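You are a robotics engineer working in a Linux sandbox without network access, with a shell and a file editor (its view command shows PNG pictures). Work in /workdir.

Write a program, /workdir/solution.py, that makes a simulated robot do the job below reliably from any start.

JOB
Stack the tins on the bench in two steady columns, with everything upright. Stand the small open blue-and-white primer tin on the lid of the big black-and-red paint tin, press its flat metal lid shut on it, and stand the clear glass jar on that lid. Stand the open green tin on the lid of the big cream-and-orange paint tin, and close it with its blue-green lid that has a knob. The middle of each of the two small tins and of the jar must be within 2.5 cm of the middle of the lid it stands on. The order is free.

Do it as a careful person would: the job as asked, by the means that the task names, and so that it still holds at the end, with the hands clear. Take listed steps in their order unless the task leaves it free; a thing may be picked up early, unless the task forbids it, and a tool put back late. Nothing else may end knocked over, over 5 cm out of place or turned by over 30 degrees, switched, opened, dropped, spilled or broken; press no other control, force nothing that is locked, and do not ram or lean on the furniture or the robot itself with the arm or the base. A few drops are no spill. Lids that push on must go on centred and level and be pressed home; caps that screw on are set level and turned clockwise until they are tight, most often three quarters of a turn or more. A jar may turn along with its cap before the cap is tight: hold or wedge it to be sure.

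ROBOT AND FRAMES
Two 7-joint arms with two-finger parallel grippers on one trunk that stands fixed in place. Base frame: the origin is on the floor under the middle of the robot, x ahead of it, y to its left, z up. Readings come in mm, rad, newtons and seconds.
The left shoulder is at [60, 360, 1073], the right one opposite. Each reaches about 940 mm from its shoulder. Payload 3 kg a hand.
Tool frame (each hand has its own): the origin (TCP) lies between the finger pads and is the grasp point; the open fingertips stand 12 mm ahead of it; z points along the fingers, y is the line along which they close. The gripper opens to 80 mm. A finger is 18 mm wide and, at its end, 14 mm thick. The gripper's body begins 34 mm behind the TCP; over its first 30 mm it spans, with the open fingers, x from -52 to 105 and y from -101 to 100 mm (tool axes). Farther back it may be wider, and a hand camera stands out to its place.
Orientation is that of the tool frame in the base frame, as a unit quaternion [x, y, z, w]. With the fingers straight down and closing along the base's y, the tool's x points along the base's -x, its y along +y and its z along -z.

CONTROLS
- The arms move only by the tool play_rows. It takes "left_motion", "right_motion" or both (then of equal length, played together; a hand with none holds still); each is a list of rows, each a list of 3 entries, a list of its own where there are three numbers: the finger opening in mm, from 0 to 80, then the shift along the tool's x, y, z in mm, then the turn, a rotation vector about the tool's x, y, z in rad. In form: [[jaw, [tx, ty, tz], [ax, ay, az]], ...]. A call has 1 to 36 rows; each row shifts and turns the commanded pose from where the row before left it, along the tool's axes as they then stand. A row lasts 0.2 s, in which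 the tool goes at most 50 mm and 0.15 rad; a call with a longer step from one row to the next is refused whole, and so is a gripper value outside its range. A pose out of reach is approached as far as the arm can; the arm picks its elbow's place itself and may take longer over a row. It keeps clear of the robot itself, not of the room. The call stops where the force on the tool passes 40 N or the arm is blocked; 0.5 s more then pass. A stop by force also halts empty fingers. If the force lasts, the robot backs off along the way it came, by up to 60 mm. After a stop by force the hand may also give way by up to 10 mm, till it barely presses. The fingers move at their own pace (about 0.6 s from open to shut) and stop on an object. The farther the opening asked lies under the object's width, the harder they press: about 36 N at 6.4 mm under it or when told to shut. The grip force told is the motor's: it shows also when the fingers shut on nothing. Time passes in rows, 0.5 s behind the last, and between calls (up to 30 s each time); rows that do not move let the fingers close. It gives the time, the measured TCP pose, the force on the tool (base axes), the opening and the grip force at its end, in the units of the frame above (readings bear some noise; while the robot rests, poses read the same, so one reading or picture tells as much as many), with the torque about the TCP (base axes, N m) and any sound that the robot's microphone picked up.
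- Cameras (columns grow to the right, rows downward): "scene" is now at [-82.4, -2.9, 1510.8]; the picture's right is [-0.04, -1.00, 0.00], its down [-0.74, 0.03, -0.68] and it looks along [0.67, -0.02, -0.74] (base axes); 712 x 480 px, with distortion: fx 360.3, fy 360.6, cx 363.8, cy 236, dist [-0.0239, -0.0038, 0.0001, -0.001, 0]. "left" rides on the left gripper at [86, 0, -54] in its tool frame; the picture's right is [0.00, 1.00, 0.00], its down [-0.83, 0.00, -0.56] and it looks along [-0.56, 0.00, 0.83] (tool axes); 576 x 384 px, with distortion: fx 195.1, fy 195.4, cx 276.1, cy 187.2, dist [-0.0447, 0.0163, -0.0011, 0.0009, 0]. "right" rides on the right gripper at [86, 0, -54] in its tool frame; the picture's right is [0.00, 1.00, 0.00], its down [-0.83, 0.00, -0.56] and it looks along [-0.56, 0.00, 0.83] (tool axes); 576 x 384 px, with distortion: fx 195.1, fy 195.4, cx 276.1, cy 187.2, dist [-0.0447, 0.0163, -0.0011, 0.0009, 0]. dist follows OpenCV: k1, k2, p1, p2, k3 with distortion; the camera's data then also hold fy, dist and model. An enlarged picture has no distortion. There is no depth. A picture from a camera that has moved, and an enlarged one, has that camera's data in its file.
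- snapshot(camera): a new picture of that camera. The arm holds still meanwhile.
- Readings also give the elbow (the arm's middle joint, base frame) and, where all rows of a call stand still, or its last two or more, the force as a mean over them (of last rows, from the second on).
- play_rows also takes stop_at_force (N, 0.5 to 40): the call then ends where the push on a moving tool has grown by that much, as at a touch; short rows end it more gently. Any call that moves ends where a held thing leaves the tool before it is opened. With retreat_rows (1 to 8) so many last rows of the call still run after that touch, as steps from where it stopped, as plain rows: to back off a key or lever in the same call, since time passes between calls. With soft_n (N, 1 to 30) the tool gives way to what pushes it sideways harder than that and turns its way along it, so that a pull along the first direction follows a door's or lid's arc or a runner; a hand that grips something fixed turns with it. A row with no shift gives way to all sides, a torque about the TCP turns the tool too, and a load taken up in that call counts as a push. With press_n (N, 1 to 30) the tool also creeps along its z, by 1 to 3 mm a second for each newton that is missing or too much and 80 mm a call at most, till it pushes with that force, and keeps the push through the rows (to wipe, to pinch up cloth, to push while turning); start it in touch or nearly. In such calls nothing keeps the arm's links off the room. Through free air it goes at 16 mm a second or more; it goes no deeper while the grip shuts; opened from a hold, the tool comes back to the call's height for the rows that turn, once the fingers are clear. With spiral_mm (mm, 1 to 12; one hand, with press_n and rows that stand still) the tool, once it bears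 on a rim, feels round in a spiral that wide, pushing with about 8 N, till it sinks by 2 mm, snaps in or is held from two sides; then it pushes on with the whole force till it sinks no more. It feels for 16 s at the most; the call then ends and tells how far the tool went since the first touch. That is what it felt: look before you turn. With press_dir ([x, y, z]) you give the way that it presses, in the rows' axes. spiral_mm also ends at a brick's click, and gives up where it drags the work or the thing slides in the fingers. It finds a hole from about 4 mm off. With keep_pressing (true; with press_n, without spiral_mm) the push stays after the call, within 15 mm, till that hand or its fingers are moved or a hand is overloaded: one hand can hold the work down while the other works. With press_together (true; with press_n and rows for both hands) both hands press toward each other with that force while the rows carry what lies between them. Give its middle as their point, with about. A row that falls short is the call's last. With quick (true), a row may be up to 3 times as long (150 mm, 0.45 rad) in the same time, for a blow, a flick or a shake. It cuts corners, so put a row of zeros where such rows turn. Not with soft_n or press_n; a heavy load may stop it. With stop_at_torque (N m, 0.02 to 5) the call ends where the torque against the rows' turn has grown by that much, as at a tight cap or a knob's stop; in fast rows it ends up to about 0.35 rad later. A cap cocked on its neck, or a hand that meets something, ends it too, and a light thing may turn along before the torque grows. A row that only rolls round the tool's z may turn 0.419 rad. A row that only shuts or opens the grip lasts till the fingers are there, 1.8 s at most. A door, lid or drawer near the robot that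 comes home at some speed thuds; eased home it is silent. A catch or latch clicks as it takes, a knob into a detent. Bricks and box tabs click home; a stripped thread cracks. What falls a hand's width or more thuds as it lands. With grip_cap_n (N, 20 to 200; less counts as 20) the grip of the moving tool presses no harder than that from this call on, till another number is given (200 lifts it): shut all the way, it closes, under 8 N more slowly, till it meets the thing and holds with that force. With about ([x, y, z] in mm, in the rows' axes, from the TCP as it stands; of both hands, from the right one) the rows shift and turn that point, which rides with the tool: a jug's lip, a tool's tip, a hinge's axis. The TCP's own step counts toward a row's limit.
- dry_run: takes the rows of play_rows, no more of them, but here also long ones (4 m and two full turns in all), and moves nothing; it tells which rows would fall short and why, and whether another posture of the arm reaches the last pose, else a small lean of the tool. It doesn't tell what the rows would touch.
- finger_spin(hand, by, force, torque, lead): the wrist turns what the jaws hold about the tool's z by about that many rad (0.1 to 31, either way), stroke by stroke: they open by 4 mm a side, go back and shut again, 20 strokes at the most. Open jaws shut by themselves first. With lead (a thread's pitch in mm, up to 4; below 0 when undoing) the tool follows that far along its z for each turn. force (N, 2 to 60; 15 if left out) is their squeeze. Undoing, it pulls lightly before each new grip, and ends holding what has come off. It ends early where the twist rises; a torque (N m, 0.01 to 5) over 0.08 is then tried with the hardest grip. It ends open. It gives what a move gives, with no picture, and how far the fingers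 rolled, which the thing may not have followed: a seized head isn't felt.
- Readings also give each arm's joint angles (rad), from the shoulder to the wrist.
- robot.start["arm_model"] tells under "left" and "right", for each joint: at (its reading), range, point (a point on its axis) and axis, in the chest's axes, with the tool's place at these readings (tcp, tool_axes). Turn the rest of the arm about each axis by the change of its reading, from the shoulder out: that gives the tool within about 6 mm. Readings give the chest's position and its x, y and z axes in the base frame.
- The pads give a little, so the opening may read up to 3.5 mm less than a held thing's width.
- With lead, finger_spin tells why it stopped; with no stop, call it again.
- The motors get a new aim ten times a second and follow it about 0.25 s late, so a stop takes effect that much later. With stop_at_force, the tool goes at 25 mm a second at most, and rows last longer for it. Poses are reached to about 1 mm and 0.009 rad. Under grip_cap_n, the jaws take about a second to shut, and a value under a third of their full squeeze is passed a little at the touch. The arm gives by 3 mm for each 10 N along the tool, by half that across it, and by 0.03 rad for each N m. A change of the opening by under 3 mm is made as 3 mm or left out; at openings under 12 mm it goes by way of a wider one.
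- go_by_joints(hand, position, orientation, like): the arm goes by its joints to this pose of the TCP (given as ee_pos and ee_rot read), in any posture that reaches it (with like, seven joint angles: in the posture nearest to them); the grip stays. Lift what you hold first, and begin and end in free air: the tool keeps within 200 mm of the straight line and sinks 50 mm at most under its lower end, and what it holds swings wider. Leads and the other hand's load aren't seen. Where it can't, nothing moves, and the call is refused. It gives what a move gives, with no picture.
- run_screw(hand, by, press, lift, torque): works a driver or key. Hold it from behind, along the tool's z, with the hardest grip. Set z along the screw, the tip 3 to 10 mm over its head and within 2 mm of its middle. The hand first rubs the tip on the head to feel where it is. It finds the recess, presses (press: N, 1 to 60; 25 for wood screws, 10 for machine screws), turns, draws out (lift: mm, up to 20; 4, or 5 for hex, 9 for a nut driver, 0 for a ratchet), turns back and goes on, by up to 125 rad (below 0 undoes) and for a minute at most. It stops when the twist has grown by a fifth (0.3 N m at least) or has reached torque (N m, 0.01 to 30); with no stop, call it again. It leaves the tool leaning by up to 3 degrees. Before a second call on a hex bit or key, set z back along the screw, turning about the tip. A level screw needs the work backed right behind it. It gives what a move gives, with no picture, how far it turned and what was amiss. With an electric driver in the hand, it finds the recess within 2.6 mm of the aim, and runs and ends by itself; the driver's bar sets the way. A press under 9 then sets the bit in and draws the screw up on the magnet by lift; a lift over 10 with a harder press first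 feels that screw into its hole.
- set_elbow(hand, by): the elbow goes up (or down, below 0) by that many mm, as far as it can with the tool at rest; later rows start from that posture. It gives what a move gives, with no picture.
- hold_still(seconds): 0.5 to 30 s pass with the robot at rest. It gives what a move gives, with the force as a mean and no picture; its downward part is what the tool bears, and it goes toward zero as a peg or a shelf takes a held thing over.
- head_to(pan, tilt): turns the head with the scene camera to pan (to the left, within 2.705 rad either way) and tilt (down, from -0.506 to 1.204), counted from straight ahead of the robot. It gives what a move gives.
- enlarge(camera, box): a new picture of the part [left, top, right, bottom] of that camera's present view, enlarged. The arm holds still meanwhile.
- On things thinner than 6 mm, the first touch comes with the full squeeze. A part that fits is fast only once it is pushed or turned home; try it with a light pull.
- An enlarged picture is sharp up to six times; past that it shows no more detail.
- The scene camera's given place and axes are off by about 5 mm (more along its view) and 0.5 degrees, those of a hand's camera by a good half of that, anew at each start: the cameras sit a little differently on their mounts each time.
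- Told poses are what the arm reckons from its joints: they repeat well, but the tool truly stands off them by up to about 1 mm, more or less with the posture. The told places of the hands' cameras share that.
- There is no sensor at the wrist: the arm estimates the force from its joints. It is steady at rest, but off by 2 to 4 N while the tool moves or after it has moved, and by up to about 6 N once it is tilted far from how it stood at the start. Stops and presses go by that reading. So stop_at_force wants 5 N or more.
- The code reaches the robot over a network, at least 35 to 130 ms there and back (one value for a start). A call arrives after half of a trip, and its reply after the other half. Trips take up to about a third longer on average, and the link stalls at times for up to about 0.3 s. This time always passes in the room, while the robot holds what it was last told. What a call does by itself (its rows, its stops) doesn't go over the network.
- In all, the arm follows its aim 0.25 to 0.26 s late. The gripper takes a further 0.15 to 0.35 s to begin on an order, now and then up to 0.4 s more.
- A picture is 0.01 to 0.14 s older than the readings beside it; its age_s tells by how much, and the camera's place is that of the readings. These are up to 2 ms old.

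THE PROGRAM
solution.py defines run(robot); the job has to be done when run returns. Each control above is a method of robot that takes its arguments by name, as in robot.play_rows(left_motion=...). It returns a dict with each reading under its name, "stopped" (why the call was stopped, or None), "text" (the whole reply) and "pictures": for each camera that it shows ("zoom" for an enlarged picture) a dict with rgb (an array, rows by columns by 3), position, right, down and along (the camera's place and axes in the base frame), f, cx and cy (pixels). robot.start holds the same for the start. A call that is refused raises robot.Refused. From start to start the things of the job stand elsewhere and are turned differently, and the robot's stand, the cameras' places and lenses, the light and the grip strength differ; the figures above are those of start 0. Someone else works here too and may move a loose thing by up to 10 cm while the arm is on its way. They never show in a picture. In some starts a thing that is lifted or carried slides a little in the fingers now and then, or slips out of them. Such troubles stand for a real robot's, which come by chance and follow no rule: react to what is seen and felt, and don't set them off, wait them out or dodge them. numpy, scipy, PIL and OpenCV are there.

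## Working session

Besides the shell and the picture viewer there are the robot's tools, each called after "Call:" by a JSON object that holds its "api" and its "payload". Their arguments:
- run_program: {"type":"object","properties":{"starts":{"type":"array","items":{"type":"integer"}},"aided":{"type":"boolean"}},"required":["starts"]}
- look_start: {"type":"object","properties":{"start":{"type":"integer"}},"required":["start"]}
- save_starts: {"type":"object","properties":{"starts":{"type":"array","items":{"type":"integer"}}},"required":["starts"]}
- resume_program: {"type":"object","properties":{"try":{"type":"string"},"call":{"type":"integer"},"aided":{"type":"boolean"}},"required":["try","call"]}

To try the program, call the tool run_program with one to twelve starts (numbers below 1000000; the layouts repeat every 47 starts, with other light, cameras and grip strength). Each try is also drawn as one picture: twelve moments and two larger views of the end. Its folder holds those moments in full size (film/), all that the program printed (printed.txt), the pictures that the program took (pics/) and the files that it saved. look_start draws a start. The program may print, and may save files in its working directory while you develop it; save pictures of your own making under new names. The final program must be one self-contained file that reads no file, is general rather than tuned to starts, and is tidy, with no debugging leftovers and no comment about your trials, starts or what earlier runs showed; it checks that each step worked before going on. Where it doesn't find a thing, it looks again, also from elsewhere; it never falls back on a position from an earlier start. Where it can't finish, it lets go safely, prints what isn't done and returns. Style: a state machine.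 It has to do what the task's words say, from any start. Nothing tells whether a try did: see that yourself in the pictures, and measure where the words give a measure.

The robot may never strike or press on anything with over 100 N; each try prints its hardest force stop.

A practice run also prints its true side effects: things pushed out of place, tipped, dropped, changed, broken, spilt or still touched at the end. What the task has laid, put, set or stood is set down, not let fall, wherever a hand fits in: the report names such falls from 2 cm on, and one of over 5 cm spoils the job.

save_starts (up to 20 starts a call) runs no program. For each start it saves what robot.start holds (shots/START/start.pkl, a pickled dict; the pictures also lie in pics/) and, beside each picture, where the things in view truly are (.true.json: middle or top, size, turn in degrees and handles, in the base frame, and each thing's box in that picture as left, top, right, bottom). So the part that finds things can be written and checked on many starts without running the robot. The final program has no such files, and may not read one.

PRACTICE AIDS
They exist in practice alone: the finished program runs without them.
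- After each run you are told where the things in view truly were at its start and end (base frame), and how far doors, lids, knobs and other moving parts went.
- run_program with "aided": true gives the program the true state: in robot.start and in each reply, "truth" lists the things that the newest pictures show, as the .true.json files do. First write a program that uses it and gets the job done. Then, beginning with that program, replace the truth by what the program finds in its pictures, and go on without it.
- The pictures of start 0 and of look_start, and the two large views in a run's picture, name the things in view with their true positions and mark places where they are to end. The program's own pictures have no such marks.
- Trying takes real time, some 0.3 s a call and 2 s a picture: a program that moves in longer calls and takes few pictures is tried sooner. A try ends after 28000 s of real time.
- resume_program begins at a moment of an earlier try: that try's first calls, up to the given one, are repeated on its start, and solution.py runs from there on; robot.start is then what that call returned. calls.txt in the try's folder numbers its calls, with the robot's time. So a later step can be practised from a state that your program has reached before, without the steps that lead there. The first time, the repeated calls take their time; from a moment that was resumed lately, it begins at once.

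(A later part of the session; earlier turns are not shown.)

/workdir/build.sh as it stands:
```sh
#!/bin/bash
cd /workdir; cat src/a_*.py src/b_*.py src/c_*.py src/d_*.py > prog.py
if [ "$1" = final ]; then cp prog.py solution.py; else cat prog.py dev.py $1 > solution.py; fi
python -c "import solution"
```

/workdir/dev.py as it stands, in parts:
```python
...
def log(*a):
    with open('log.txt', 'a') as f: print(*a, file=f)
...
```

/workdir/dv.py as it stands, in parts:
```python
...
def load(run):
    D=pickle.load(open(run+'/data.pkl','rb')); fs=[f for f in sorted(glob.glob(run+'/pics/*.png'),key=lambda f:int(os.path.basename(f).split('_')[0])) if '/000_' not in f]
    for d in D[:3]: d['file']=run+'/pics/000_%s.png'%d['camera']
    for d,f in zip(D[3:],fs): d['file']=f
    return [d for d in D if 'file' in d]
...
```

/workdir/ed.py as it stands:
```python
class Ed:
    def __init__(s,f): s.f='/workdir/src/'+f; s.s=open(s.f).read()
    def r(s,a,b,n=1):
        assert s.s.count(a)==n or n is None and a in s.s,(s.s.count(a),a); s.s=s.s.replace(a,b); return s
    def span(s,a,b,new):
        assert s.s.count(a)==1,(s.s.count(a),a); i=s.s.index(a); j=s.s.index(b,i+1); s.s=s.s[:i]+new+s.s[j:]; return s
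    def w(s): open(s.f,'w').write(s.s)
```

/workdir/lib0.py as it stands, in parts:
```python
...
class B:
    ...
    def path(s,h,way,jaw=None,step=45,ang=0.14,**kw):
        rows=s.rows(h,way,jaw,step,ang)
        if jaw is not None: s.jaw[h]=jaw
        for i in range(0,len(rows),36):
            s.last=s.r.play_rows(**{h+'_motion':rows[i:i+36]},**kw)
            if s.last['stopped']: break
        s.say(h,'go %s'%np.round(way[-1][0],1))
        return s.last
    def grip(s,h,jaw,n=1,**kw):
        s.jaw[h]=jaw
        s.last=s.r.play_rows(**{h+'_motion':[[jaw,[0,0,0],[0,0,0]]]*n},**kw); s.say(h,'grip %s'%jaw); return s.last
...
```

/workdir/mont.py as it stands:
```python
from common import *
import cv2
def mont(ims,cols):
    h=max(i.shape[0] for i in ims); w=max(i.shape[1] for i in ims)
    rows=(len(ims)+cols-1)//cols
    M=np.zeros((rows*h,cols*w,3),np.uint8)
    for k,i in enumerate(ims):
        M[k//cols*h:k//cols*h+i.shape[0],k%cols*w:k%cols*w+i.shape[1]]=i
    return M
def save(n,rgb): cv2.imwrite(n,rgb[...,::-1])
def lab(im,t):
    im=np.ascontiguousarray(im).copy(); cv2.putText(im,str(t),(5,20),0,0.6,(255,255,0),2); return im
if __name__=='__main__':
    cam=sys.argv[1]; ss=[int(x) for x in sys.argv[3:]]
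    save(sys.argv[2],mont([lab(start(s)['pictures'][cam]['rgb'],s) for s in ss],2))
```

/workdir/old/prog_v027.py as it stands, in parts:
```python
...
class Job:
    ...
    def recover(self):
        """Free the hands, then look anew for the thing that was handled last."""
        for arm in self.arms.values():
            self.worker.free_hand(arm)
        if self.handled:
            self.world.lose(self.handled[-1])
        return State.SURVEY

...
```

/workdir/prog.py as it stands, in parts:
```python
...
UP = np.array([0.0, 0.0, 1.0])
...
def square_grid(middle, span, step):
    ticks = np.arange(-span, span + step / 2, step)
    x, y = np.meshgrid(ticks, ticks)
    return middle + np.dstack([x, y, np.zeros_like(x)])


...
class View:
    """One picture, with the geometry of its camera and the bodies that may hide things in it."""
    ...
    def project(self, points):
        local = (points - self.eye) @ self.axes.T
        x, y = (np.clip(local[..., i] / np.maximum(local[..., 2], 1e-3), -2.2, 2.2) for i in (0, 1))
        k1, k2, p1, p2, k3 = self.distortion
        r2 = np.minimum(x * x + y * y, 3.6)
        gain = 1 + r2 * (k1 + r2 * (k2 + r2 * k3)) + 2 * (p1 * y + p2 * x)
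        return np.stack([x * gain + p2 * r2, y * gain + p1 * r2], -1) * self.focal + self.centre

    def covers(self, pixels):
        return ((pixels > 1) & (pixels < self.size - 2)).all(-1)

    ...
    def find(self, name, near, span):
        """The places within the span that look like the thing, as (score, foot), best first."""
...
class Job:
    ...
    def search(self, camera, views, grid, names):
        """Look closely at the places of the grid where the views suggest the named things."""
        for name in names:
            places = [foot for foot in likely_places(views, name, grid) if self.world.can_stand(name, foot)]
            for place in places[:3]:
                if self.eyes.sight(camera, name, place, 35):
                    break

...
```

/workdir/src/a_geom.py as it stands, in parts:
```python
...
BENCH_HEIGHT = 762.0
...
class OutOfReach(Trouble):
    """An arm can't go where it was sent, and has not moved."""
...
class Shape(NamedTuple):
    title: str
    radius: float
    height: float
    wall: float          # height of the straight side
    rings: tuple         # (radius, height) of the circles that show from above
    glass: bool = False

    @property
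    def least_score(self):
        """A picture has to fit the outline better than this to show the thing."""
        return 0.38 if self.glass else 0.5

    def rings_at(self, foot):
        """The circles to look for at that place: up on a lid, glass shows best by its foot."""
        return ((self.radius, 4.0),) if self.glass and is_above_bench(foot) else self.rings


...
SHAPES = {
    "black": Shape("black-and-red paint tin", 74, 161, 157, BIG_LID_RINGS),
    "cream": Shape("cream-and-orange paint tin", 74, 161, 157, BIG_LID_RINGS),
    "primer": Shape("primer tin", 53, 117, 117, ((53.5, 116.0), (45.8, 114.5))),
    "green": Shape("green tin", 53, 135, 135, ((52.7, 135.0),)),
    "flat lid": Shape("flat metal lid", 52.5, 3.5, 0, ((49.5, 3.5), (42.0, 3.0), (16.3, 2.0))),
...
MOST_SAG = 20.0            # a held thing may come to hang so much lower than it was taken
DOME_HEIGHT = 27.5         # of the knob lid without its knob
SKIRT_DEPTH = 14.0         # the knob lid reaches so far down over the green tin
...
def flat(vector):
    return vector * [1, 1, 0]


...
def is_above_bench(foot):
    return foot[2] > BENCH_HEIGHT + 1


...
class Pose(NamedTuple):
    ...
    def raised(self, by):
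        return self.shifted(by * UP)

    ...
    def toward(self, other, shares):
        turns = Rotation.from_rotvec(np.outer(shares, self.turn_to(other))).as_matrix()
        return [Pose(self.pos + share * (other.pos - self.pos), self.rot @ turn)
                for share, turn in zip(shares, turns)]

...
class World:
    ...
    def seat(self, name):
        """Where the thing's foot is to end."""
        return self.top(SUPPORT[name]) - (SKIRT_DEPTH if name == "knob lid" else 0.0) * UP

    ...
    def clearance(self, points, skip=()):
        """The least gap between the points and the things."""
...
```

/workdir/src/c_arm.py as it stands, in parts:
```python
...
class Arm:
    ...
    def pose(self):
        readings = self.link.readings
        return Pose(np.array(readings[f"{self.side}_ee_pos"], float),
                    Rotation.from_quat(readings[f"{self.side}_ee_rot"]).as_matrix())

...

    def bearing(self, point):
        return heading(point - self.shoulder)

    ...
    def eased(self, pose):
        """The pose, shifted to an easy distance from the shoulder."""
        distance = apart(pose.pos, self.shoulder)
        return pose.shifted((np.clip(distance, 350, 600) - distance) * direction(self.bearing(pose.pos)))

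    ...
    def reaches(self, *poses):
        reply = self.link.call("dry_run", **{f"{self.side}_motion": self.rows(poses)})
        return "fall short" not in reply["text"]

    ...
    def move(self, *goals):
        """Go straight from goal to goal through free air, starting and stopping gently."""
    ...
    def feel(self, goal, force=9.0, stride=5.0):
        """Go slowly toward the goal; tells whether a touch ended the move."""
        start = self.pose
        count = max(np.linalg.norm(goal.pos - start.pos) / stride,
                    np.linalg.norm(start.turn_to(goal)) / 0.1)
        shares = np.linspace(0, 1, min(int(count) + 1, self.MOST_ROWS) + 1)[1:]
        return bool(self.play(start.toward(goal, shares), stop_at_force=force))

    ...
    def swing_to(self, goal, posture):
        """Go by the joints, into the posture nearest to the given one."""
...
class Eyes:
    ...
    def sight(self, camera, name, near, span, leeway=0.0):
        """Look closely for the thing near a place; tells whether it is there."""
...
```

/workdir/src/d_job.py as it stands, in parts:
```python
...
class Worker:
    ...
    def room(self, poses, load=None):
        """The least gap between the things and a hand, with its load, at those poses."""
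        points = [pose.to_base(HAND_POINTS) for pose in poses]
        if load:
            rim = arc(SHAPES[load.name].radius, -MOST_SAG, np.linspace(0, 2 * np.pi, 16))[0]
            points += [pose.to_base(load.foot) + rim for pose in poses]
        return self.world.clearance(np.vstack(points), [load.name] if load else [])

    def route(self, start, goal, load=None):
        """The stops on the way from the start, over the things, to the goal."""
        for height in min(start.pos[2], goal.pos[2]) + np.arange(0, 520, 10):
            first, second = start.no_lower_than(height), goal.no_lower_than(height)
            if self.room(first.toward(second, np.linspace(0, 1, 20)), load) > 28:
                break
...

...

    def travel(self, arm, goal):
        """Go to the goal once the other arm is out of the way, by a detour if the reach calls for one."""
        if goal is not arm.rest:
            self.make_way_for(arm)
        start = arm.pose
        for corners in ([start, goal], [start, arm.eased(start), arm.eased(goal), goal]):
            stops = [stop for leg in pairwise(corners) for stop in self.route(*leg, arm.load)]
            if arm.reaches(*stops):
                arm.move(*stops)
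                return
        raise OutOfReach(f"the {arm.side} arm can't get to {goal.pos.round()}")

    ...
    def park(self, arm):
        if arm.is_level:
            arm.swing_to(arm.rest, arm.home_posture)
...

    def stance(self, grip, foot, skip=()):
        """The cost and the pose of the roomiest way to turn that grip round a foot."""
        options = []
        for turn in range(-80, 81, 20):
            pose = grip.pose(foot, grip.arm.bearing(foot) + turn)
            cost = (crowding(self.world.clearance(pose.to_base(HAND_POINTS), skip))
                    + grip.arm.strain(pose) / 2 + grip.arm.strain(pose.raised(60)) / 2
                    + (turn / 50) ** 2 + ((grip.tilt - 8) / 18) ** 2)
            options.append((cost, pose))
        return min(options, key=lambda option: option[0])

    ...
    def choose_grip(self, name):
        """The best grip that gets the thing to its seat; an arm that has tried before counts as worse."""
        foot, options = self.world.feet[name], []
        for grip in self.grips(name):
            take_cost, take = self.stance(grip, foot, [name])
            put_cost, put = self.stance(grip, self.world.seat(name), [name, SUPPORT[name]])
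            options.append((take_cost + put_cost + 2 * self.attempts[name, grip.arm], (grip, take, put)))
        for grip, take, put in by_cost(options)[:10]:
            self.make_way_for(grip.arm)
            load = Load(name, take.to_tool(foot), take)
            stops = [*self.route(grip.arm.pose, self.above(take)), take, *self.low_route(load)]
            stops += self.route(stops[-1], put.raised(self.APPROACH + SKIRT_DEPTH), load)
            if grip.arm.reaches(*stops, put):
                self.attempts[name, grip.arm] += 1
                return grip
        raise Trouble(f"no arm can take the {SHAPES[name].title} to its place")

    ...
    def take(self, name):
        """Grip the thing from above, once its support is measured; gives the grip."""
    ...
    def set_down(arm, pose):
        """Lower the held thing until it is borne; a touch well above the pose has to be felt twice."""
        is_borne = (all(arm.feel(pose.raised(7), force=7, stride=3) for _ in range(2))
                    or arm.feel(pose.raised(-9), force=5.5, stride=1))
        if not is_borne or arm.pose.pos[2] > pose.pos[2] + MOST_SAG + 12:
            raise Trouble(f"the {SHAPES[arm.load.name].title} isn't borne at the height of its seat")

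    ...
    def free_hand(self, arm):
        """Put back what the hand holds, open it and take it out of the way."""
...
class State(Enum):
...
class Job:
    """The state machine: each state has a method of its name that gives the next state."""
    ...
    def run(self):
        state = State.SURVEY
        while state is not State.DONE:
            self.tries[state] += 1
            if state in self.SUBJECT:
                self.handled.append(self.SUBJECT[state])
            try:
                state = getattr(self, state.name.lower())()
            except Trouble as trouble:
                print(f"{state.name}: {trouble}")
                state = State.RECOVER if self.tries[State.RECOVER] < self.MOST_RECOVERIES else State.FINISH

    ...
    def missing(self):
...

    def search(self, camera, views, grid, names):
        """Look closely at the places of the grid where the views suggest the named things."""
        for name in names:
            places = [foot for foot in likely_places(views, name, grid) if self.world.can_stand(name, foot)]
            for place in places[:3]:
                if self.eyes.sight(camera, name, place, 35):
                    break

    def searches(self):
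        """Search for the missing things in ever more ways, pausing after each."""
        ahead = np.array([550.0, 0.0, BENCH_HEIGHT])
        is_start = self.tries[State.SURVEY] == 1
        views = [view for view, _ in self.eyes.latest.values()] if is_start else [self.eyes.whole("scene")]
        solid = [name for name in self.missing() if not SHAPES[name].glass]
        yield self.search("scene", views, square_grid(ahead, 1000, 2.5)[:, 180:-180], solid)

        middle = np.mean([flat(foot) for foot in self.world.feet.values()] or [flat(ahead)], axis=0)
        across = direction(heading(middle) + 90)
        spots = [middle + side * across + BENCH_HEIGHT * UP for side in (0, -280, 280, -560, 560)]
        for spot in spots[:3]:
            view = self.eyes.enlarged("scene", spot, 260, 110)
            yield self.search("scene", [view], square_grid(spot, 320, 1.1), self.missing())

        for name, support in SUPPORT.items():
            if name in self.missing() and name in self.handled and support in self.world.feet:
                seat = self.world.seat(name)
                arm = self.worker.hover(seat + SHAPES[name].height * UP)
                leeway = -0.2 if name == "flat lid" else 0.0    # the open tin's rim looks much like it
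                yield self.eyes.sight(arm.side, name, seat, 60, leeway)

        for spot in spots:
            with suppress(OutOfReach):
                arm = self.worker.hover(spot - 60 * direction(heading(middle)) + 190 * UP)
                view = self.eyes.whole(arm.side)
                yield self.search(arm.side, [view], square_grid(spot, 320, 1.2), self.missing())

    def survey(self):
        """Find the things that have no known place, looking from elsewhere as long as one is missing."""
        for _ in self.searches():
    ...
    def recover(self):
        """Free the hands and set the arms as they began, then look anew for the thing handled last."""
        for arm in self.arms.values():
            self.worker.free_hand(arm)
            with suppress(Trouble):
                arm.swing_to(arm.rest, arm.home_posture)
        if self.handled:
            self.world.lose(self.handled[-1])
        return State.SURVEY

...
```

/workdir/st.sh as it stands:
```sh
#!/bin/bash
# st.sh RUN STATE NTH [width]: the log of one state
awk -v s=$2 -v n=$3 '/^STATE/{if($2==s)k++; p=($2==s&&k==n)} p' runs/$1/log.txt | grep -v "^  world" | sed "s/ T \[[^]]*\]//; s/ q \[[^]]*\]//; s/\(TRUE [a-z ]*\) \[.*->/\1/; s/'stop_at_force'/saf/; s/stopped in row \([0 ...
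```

View /workdir/v/a.png

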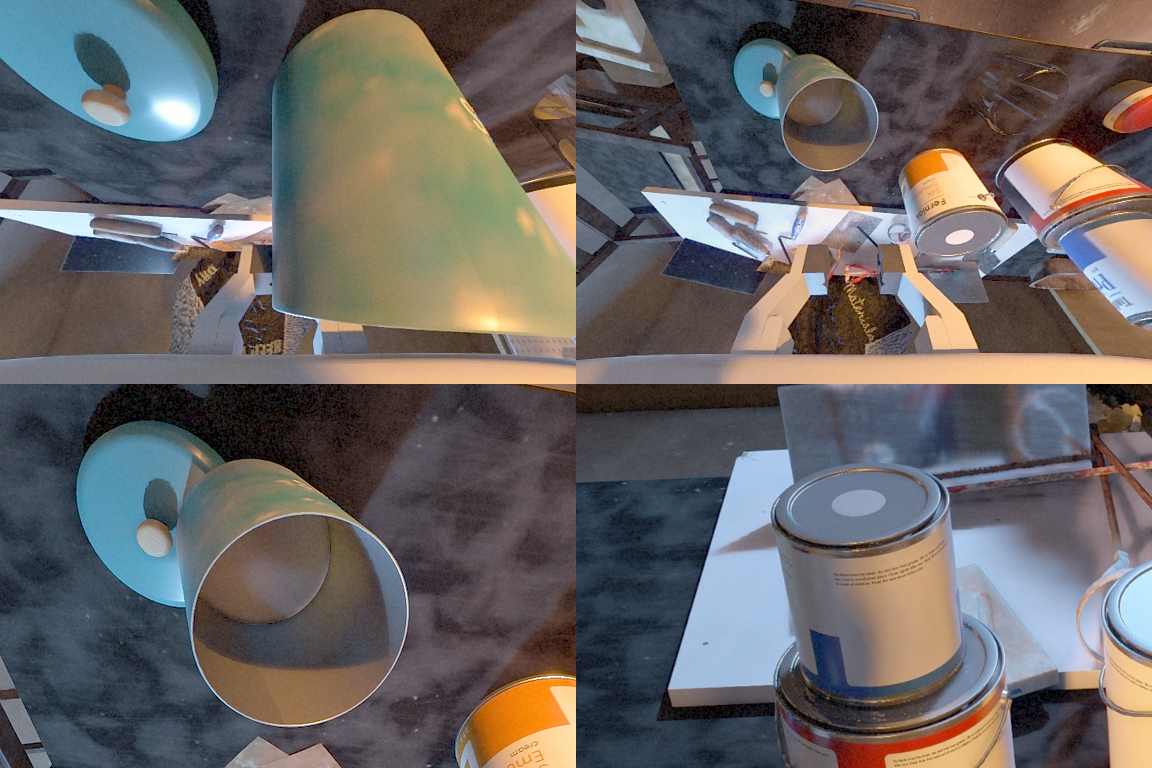

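```bash
cd /workdir && cat > t28.py <<'EOF'
from dv import *
import re
d='runs/035_start139/pics/'
for f in sorted(glob.glob(d+'*.png')):
    n=int(os.path.basename(f)[:3])
    if not 169<=n<=222: continue
    p=json.load(open(f[:-4]+'.json')); p['rgb']=np.ascontiguousarray(cv2.imread(f)[...,::-1])
    try: v=View('x',p,np.zeros(6),{})
    except KeyError as e: print(n,list(p)); break
    near=np.array([673,-303,762.])
    if v.covers(v.project(near+135*UP)):
        r=v.find('green',near,35); print(os.path.basename(f),v.eye.round(),'%.2f'%r[0][0],r[0][1].round())
EOF
python t28.py; python - <<'EOF'
import glob,re,numpy as np
for run in sorted(glob.glob('/workdir/runs/022_*')+glob.glob('/workdir/runs/014_start[34]*')+glob.glob('/workdir/runs/016_start20')):
    last={'l':0,'r':0}; out=[]; mx=0
    for l in open(run+'/log.txt'):
        m=re.search(r' ([lr]) (play|go_b).* q \[([^]]*)\]',l)
        if m: q=np.array(m[3].split(),float); last[m[1]]=q[2]; mx=max(mx,abs(q[0]))
        if l.startswith('STATE'): out.append('%.1f/%.1f'%(last['l'],last['r']))
    print(run[14:],' '.join(out[2:]),'max j1',mx)
EOF
```

```text
169_scene.png [ -74.   -6. 1528.] 0.27 [ 689. -299.  762.]
171_zoom.png [ -74.   -6. 1528.] 0.22 [ 680. -284.  762.]
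174_zoom.png [ -74.   -6. 1528.] 0.22 [ 678. -283.  762.]
177_zoom.png [ -74.   -6. 1528.] 0.21 [ 678. -282.  762.]
179_zoom.png [ -74.   -6. 1528.] 0.22 [ 680. -283.  762.]
180_zoom.png [ -74.   -6. 1528.] 0.32 [ 679. -283.  762.]
193_left.png [ 574.   61. 1102.] 0.48 [ 675. -341.  762.]
194_zoom.png [ 574.   61. 1102.] 0.30 [ 679. -339.  762.]
202_right.png [ 564. -291. 1101.] 0.51 [ 677. -304.  762.]
203_zoom.png [ 564. -291. 1101.] 0.37 [ 679. -306.  762.]
219_right.png [ 569. -522. 1101.] 0.21 [ 682. -271.  762.]
014_start30 -0.5/0.4 -0.5/0.0 -0.5/0.2 -0.5/-0.2 -0.5/-0.1 -0.5/-0.2 -0.5/-0.3 -0.5/-0.1 max j1 1.2
014_start4 -0.7/0.1 -1.0/-0.0 -2.6/-0.0 -2.6/-0.0 -1.4/-0.0 -2.6/-0.0 -2.6/-0.0 -1.8/-0.0 -1.6/-0.0 -0.2/-0.0 0.2/-0.0 -0.2/0.5 -0.2/0.5 0.2/-0.0 max j1 2.1
014_start43 -0.2/-1.0 0.2/-0.7 0.3/-0.7 -0.2/-0.7 0.2/-0.7 0.3/-0.7 -0.2/-1.0 -0.2/-1.0 max j1 1.9
016_start20 -0.6/0.2 -0.9/-0.0 -1.3/-0.0 -0.1/-0.0 0.4/-0.0 -0.1/0.5 -0.1/0.5 -0.1/0.5 0.3/-0.1 max j1 2.1
022_start31 -0.4/0.1 -0.2/-0.1 -0.3/-0.1 -0.2/-0.1 0.2/-0.1 -0.2/0.3 -0.2/0.2 -0.2/0.2 0.2/-0.2 max j1 0.8
022_start38 -0.4/0.0 -0.2/-0.2 -0.4/-0.2 -0.2/-0.2 0.1/-0.2 -0.2/-0.2 0.1/-0.2 0.1/-0.2 -0.2/0.2 -0.2/-0.1 -0.2/-0.1 0.2/-0.4 max j1 0.9
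022_start4 -0.7/0.1 -1.3/-0.0 -1.0/-0.0 -0.2/-0.0 0.2/-0.0 -0.2/0.4 -0.2/0.5 -0.2/0.4 0.2/-0.0 max j1 2.2
022_start41 -0.4/-0.1 -0.2/-0.2 -0.3/-0.2 -0.0/-0.2 0.4/-0.2 -0.1/-0.2 0.4/-0.2 0.3/-0.2 -0.1/0.2 -0.1/-0.1 -0.1/-0.1 0.3/-0.4 max j1 0.9
022_start42 -0.4/0.1 -0.2/-0.1 -0.4/-0.1 -0.0/-0.1 0.3/-0.1 -0.1/0.3 -0.1/0.0 -0.1/0.0 0.4/-0.3 max j1 0.9
022_start44 -0.4/0.1 -0.3/-0.1 -0.4/-0.1 -0.2/-0.1 0.2/-0.1 -0.2/0.4 -0.2/0.2 -0.2/0.2 0.2/-0.1 max j1 0.8
022_start45 -0.4/0.2 -0.3/-0.0 -0.4/-0.0 -0.1/-0.0 0.3/-0.0 -0.1/0.4 -0.1/0.1 -0.1/0.1 0.3/-0.3 max j1 0.8
022_start46 -0.4/0.2 -0.3/-0.1 -0.3/-0.1 -0.2/-0.1 0.1/-0.1 -0.2/0.4 -0.2/0.0 -0.2/0.0 0.1/-0.3 max j1 0.8
```

```bash
cd /workdir && sed -i 's/-303,762\./-303,771./' t28.py && python t28.py | tail -6; python - <<'EOF'
from ed import Ed
Ed('a_geom.py').r('return foot[2] > BENCH_HEIGHT + 1','return foot[2] > BENCH_HEIGHT + 2 * PROPPED').r('''DOME_HEIGHT =''','''PROPPED = 9.0              # a tin that leans with its foot on a lid seems to stand so much higher
DOME_HEIGHT =''').w()
Ed('c_arm.py').r('''    def bearing(self''','''    @property
    def is_twisted(self):
        """Has the upper arm wound itself up, so that the shoulder may come to its end?"""
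        return abs(self.link.readings[f"{self.side}_joint angles"][2]) > 0.55

    def bearing(self''').w()
e=Ed('d_job.py')
e.span('''        start = arm.pose
        for corners in''','''        raise OutOfReach(f"the {arm.side} arm can't''','''        for stops in self.routes(arm, goal):
            if arm.reaches(*stops):
                arm.move(*stops)
                return
''')
e.r('''    def travel(self, arm, goal):
        """Go to the goal once the other arm is out of the way, by a detour if the reach calls for one."""
''','''    def routes(self, arm, goal):
        """The ways to the goal, best first: over the things, the same at an easy reach, and straight."""
        start = arm.pose
        for corners in ([start, goal], [start, arm.eased(start), arm.eased(goal), goal]):
            yield [stop for leg in pairwise(corners) for stop in self.route(*leg, arm.load)]
        if self.room(start.toward(goal, np.linspace(0, 1, 60)), arm.load) > 8:
            yield [goal]

    def travel(self, arm, goal):
        """Go to the goal, once the other arm is out of the way."""
''')
e.r('''    def stance(self''','''    def untwist(self):
        """Bring each arm that has wound itself up back to the posture that it began in."""
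        for arm in self.arms.values():
            if arm.is_twisted:
                self.park(arm)
                with suppress(Trouble):
                    arm.swing_to(arm.rest, arm.home_posture)

    def stance(self''')
e.r('''        """Free the hands and set the arms as they began, then look anew for the thing handled last."""
        for arm in self.arms.values():
            self.worker.free_hand(arm)
            with suppress(Trouble):
                arm.swing_to(arm.rest, arm.home_posture)
''','''        """Free the hands, then look anew for the thing that was handled last."""
        for arm in self.arms.values():
            self.worker.free_hand(arm)
''')
e.r('''            if state in self.SUBJECT:
                self.handled.append(self.SUBJECT[state])
            try:
''','''            try:
                if state in self.SUBJECT:
                    self.handled.append(self.SUBJECT[state])
                    self.worker.untwist()
''')
e.r('''            options.append((take_cost + put_cost + 2 * self.attempts[name, grip.arm], (grip, take, put)))
''','''            under_fingers = flat(take.pos) + foot[2] * UP
            fall_room = self.world.clearance(under_fingers[None], [name]) - SHAPES[name].radius
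            cost = take_cost + put_cost + 2 * (fall_room < 25) + 2 * self.attempts[name, grip.arm]
            options.append((cost, (grip, take, put)))
''')
e.r('''"""The best grip that gets the thing to its seat; an arm that has tried before counts as worse."""''','''"""The best grip that gets the thing to its seat.

        Free bench under the fingers, should the thing fall, speaks for a grip; earlier tries speak against it.
        """'''.replace('Free bench under the fingers, should the thing fall, speaks for a grip; earlier tries speak against it.','A grip counts as worse if the thing could fall on another, or if its arm has failed at it.'))
e.r('put.raised(self.APPROACH + SKIRT_DEPTH), load)','put.raised(self.APPROACH + 25), load)')
e.r('or arm.feel(pose.raised(-9), force=5.5, stride=1))','or arm.feel(pose.raised(-16), force=5.5, stride=1))')
e.r('''    def search(self, camera, views, grid, names):''','''    def search(self, camera, views, grid, names, leeway=0.0):''')
e.r('''self.eyes.sight(camera, name, place, 35):''','''self.eyes.sight(camera, name, place, 35, leeway):''')
e.r('''                yield self.search(arm.side, [view], square_grid(spot, 320, 1.2), self.missing())
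''','''                yield self.search(arm.side, [view], square_grid(spot, 320, 1.2), self.missing())
                dropped = [name for name in self.missing() if name in self.handled and name != "jar"]
                yield self.search(arm.side, [view], square_grid(spot + PROPPED * UP, 220, 1.2), dropped, 0.1)
''')
e.w()
EOF
cat > x_res.py <<'EOF'

def resume(robot, feet, shut, handled):
    for c in ('scene', 'left', 'right'):
        robot.start.setdefault('pictures', {})[c] = robot.snapshot(camera=c)['pictures'][c]
    job = Job(robot); w = job.world
    for a, q in (('left', [0.091, -0.23, 0.084, 2.042, 0.017, 1.33, 0.169]), ('right', [0.14, -0.244, 0.148, 1.92, 0.035, 1.464, 0.279])): job.arms[a].home_posture = q
    for k, v in feet.items(): w.feet[k] = np.array(v, float)
    w.shut = set(shut); job.tries[State.CALIBRATE] = 1; job.tries[State.SURVEY] = 1; job.handled = list(handled)
    job.eyes.sort_lookalikes = lambda: None
    job.run()
def _run(robot):
    resume(robot, {'black': (776, 141, 762), 'cream': (828, -73, 762), 'primer': (781, 145, 923), 'flat lid': (780, 145, 1040), 'knob lid': (670, -400, 762), 'timer': (630, 160, 762), 'jar': (625, -74, 762)}, ['flat lid'], ['primer', 'flat lid', 'green'])
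EOF
./build.sh x_res.py
```

```text
180_zoom.png [ -74.   -6. 1528.] 0.31 [ 668. -279.  771.]
193_left.png [ 574.   61. 1102.] 0.49 [ 673. -328.  771.]
194_zoom.png [ 574.   61. 1102.] 0.38 [ 674. -331.  771.]
202_right.png [ 564. -291. 1101.] 0.48 [ 669. -304.  771.]
203_zoom.png [ 564. -291. 1101.] 0.36 [ 666. -303.  771.]
219_right.png [ 569. -522. 1101.] 0.21 [ 675. -280.  771.]
```

Call:
{"api": "resume_program", "payload": {"try": "035_start139", "call": 140, "aided": true}}

```text
start 139: the program ran to its end; ended at 343 s after 110 calls; force stops 0; side effects: none; picture: runs/038_start139/film.png
truly, at the start (base frame, mm): primer tin middle [798.0, 383.0, 820.0], turned 62.0 degrees; lid middle [776.0, 141.0, 921.0], turned 78.0 degrees; lid middle [650.0, 400.0, 764.0], turned -90.0 degrees; brush jar middle [625.0, -74.0, 817.0], turned 98.0 degrees; spacer tin middle [668.0, -253.0, 829.0], turned -136.0 degrees; lid middle [828.0, -73.0, 921.0], turned -5.0 degrees; lid middle [670.0, -400.0, 784.0], turned -90.0 degrees; dial middle [630.0, 160.0, 810.0], turned to 0.0 degrees (shut 0.0, open 355.0); setting timer middle [630.0, 160.0, 779.0], turned -90.0 degrees; masonry paint tin middle [776.0, 141.0, 840.0], turned 78.0 degrees
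truly, at the end (base frame, mm): primer tin middle [782.0, 145.0, 981.0], turned 60.0 degrees; lid middle [776.0, 141.0, 921.0], turned 78.0 degrees; lid middle [780.0, 145.0, 1041.0], turned -123.0 degrees; brush jar middle [778.0, 144.0, 1098.0], turned 100.0 degrees; spacer tin middle [673.0, -318.0, 841.0], turned -136.0 degrees; lid middle [828.0, -73.0, 921.0], turned -5.0 degrees; lid middle [670.0, -400.0, 784.0], turned -90.0 degrees
truly, parts that move: dial turns from 0 (shut) to 355 (open) degrees: 0 at the start, 0 to 0 on the way, 0 at the end; fixings drawer slides from 0 (shut) to 330 (open) mm: 0 at the start, 0 to 0 on the way, 0 at the end; safety drawer slides from 0 (shut) to 330 (open) mm: 0 at the start, 0 to 0 on the way, 0 at the end
Not done: the green tin isn't in place on the cream-and-orange paint tin.
Not done: the lid with the knob isn't in place on the green tin.
```

```bash
cd /workdir && ./st.sh 038_start139 survey 1 110 | tail -7; ./st.sh 038_start139 stand_green 1 120 | head -32
```

```text
#67 289.4 l play 14  [648.2, 561.7, 1062.8] F [-0.6, -0.4, -0.4] w 79.9 0.1 
#69 find sight left green 35 pitch 0.64 0.24 0.24 0.21 0.19 0.16 [815.1 751.9 762. ] err [ 142.1 1069.9]
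#70 find sight left green 35 pitch 0.63 0.21 0.19 0.19 0.18 0.17 [969.9 583.4 762. ] err [296.9 901.4]
#71 find sight left green 35 pitch 0.66 0.41 0.38 0.37 0.11 0.03 [1054.6  825.9  762. ] err [ 381.6 1143.9]
#72 find sight left green 35 pitch 0.65 0.24 0.21 0.19 0.19 0.18 [798.5 754.  771. ] err [ 125.5 1072. ]
#73 find sight left green 35 pitch 0.73 0.18 0.17 0.17 0.15 0.12 [634.7 691.4 771. ] err [ -38.3 1009.4]
#74 find sight left green 35 pitch 0.71 0.18 0.17 0.16 0.15 0.12 [635.5 690.6 771. ] err [ -37.5 1008.6]
```

```bash
cd /workdir && ls && cat build.sh && grep -n "PROPPED\|leeway\|dropped" src/*.py && wc -l src/*.py
```

```text
build.sh
carry.py
common.py
dev.py
dv.py
ed.py
gs.py
lastm.py
lib0.py
mont.py
old
pics
prog.py
rs.py
runs
shots
sl.sh
solution.py
src
st.sh
start0
summ.py
t14.py
t15.py
t16.py
t17.py
t18.py
t19.py
t20.py
t21.py
t22.py
t23.py
t24.py
t25.py
t26.py
t27.py
t28.py
v
vis.py
vp.py
x_fault.py
x_fault2.py
x_green.py
x_jar.py
x_knob.py
x_plan.py
x_res.py
x_try.py
#!/bin/bash
cd /workdir; cat src/a_*.py src/b_*.py src/c_*.py src/d_*.py > prog.py
if [ "$1" = final ]; then cp prog.py solution.py; else cat prog.py dev.py $1 > solution.py; fi
python -c "import solution"
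src/a_geom.py:79:PROPPED = 9.0              # a tin that leans with its foot on a lid seems to stand so much higher
src/a_geom.py:107:    return foot[2] > BENCH_HEIGHT + 2 * PROPPED
src/c_arm.py:192:    def match(self, view, name, near, span, leeway=0.0):
src/c_arm.py:196:            if score > shape.least_score - leeway and self.world.can_stand(name, foot):
src/c_arm.py:204:    def sight(self, camera, name, near, span, leeway=0.0):
src/c_arm.py:208:        foot = self.match(view, name, near, span, leeway)
src/d_job.py:140:        for camera, span, leeway in ((arm.side, 28, 0.13), (arm.side, 130, 0.0), ("scene", 40, 0.0)):
src/d_job.py:141:            if self.eyes.sight(camera, name, old, span, leeway):
src/d_job.py:575:    def search(self, camera, views, grid, names, leeway=0.0):
src/d_job.py:580:                if self.eyes.sight(camera, name, place, 35, leeway):
src/d_job.py:602:                leeway = -0.2 if name == "flat lid" else 0.0    # the open tin's rim looks much like it
src/d_job.py:603:                yield self.eyes.sight(arm.side, name, seat, 60, leeway)
src/d_job.py:610:                dropped = [name for name in self.missing() if name in self.handled and name != "jar"]
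src/d_job.py:611:                yield self.search(arm.side, [view], square_grid(spot + PROPPED * UP, 220, 1.2), dropped, 0.1)
  242 src/a_geom.py
  238 src/b_view.py
  269 src/c_arm.py
  696 src/d_job.py
 1445 total
```

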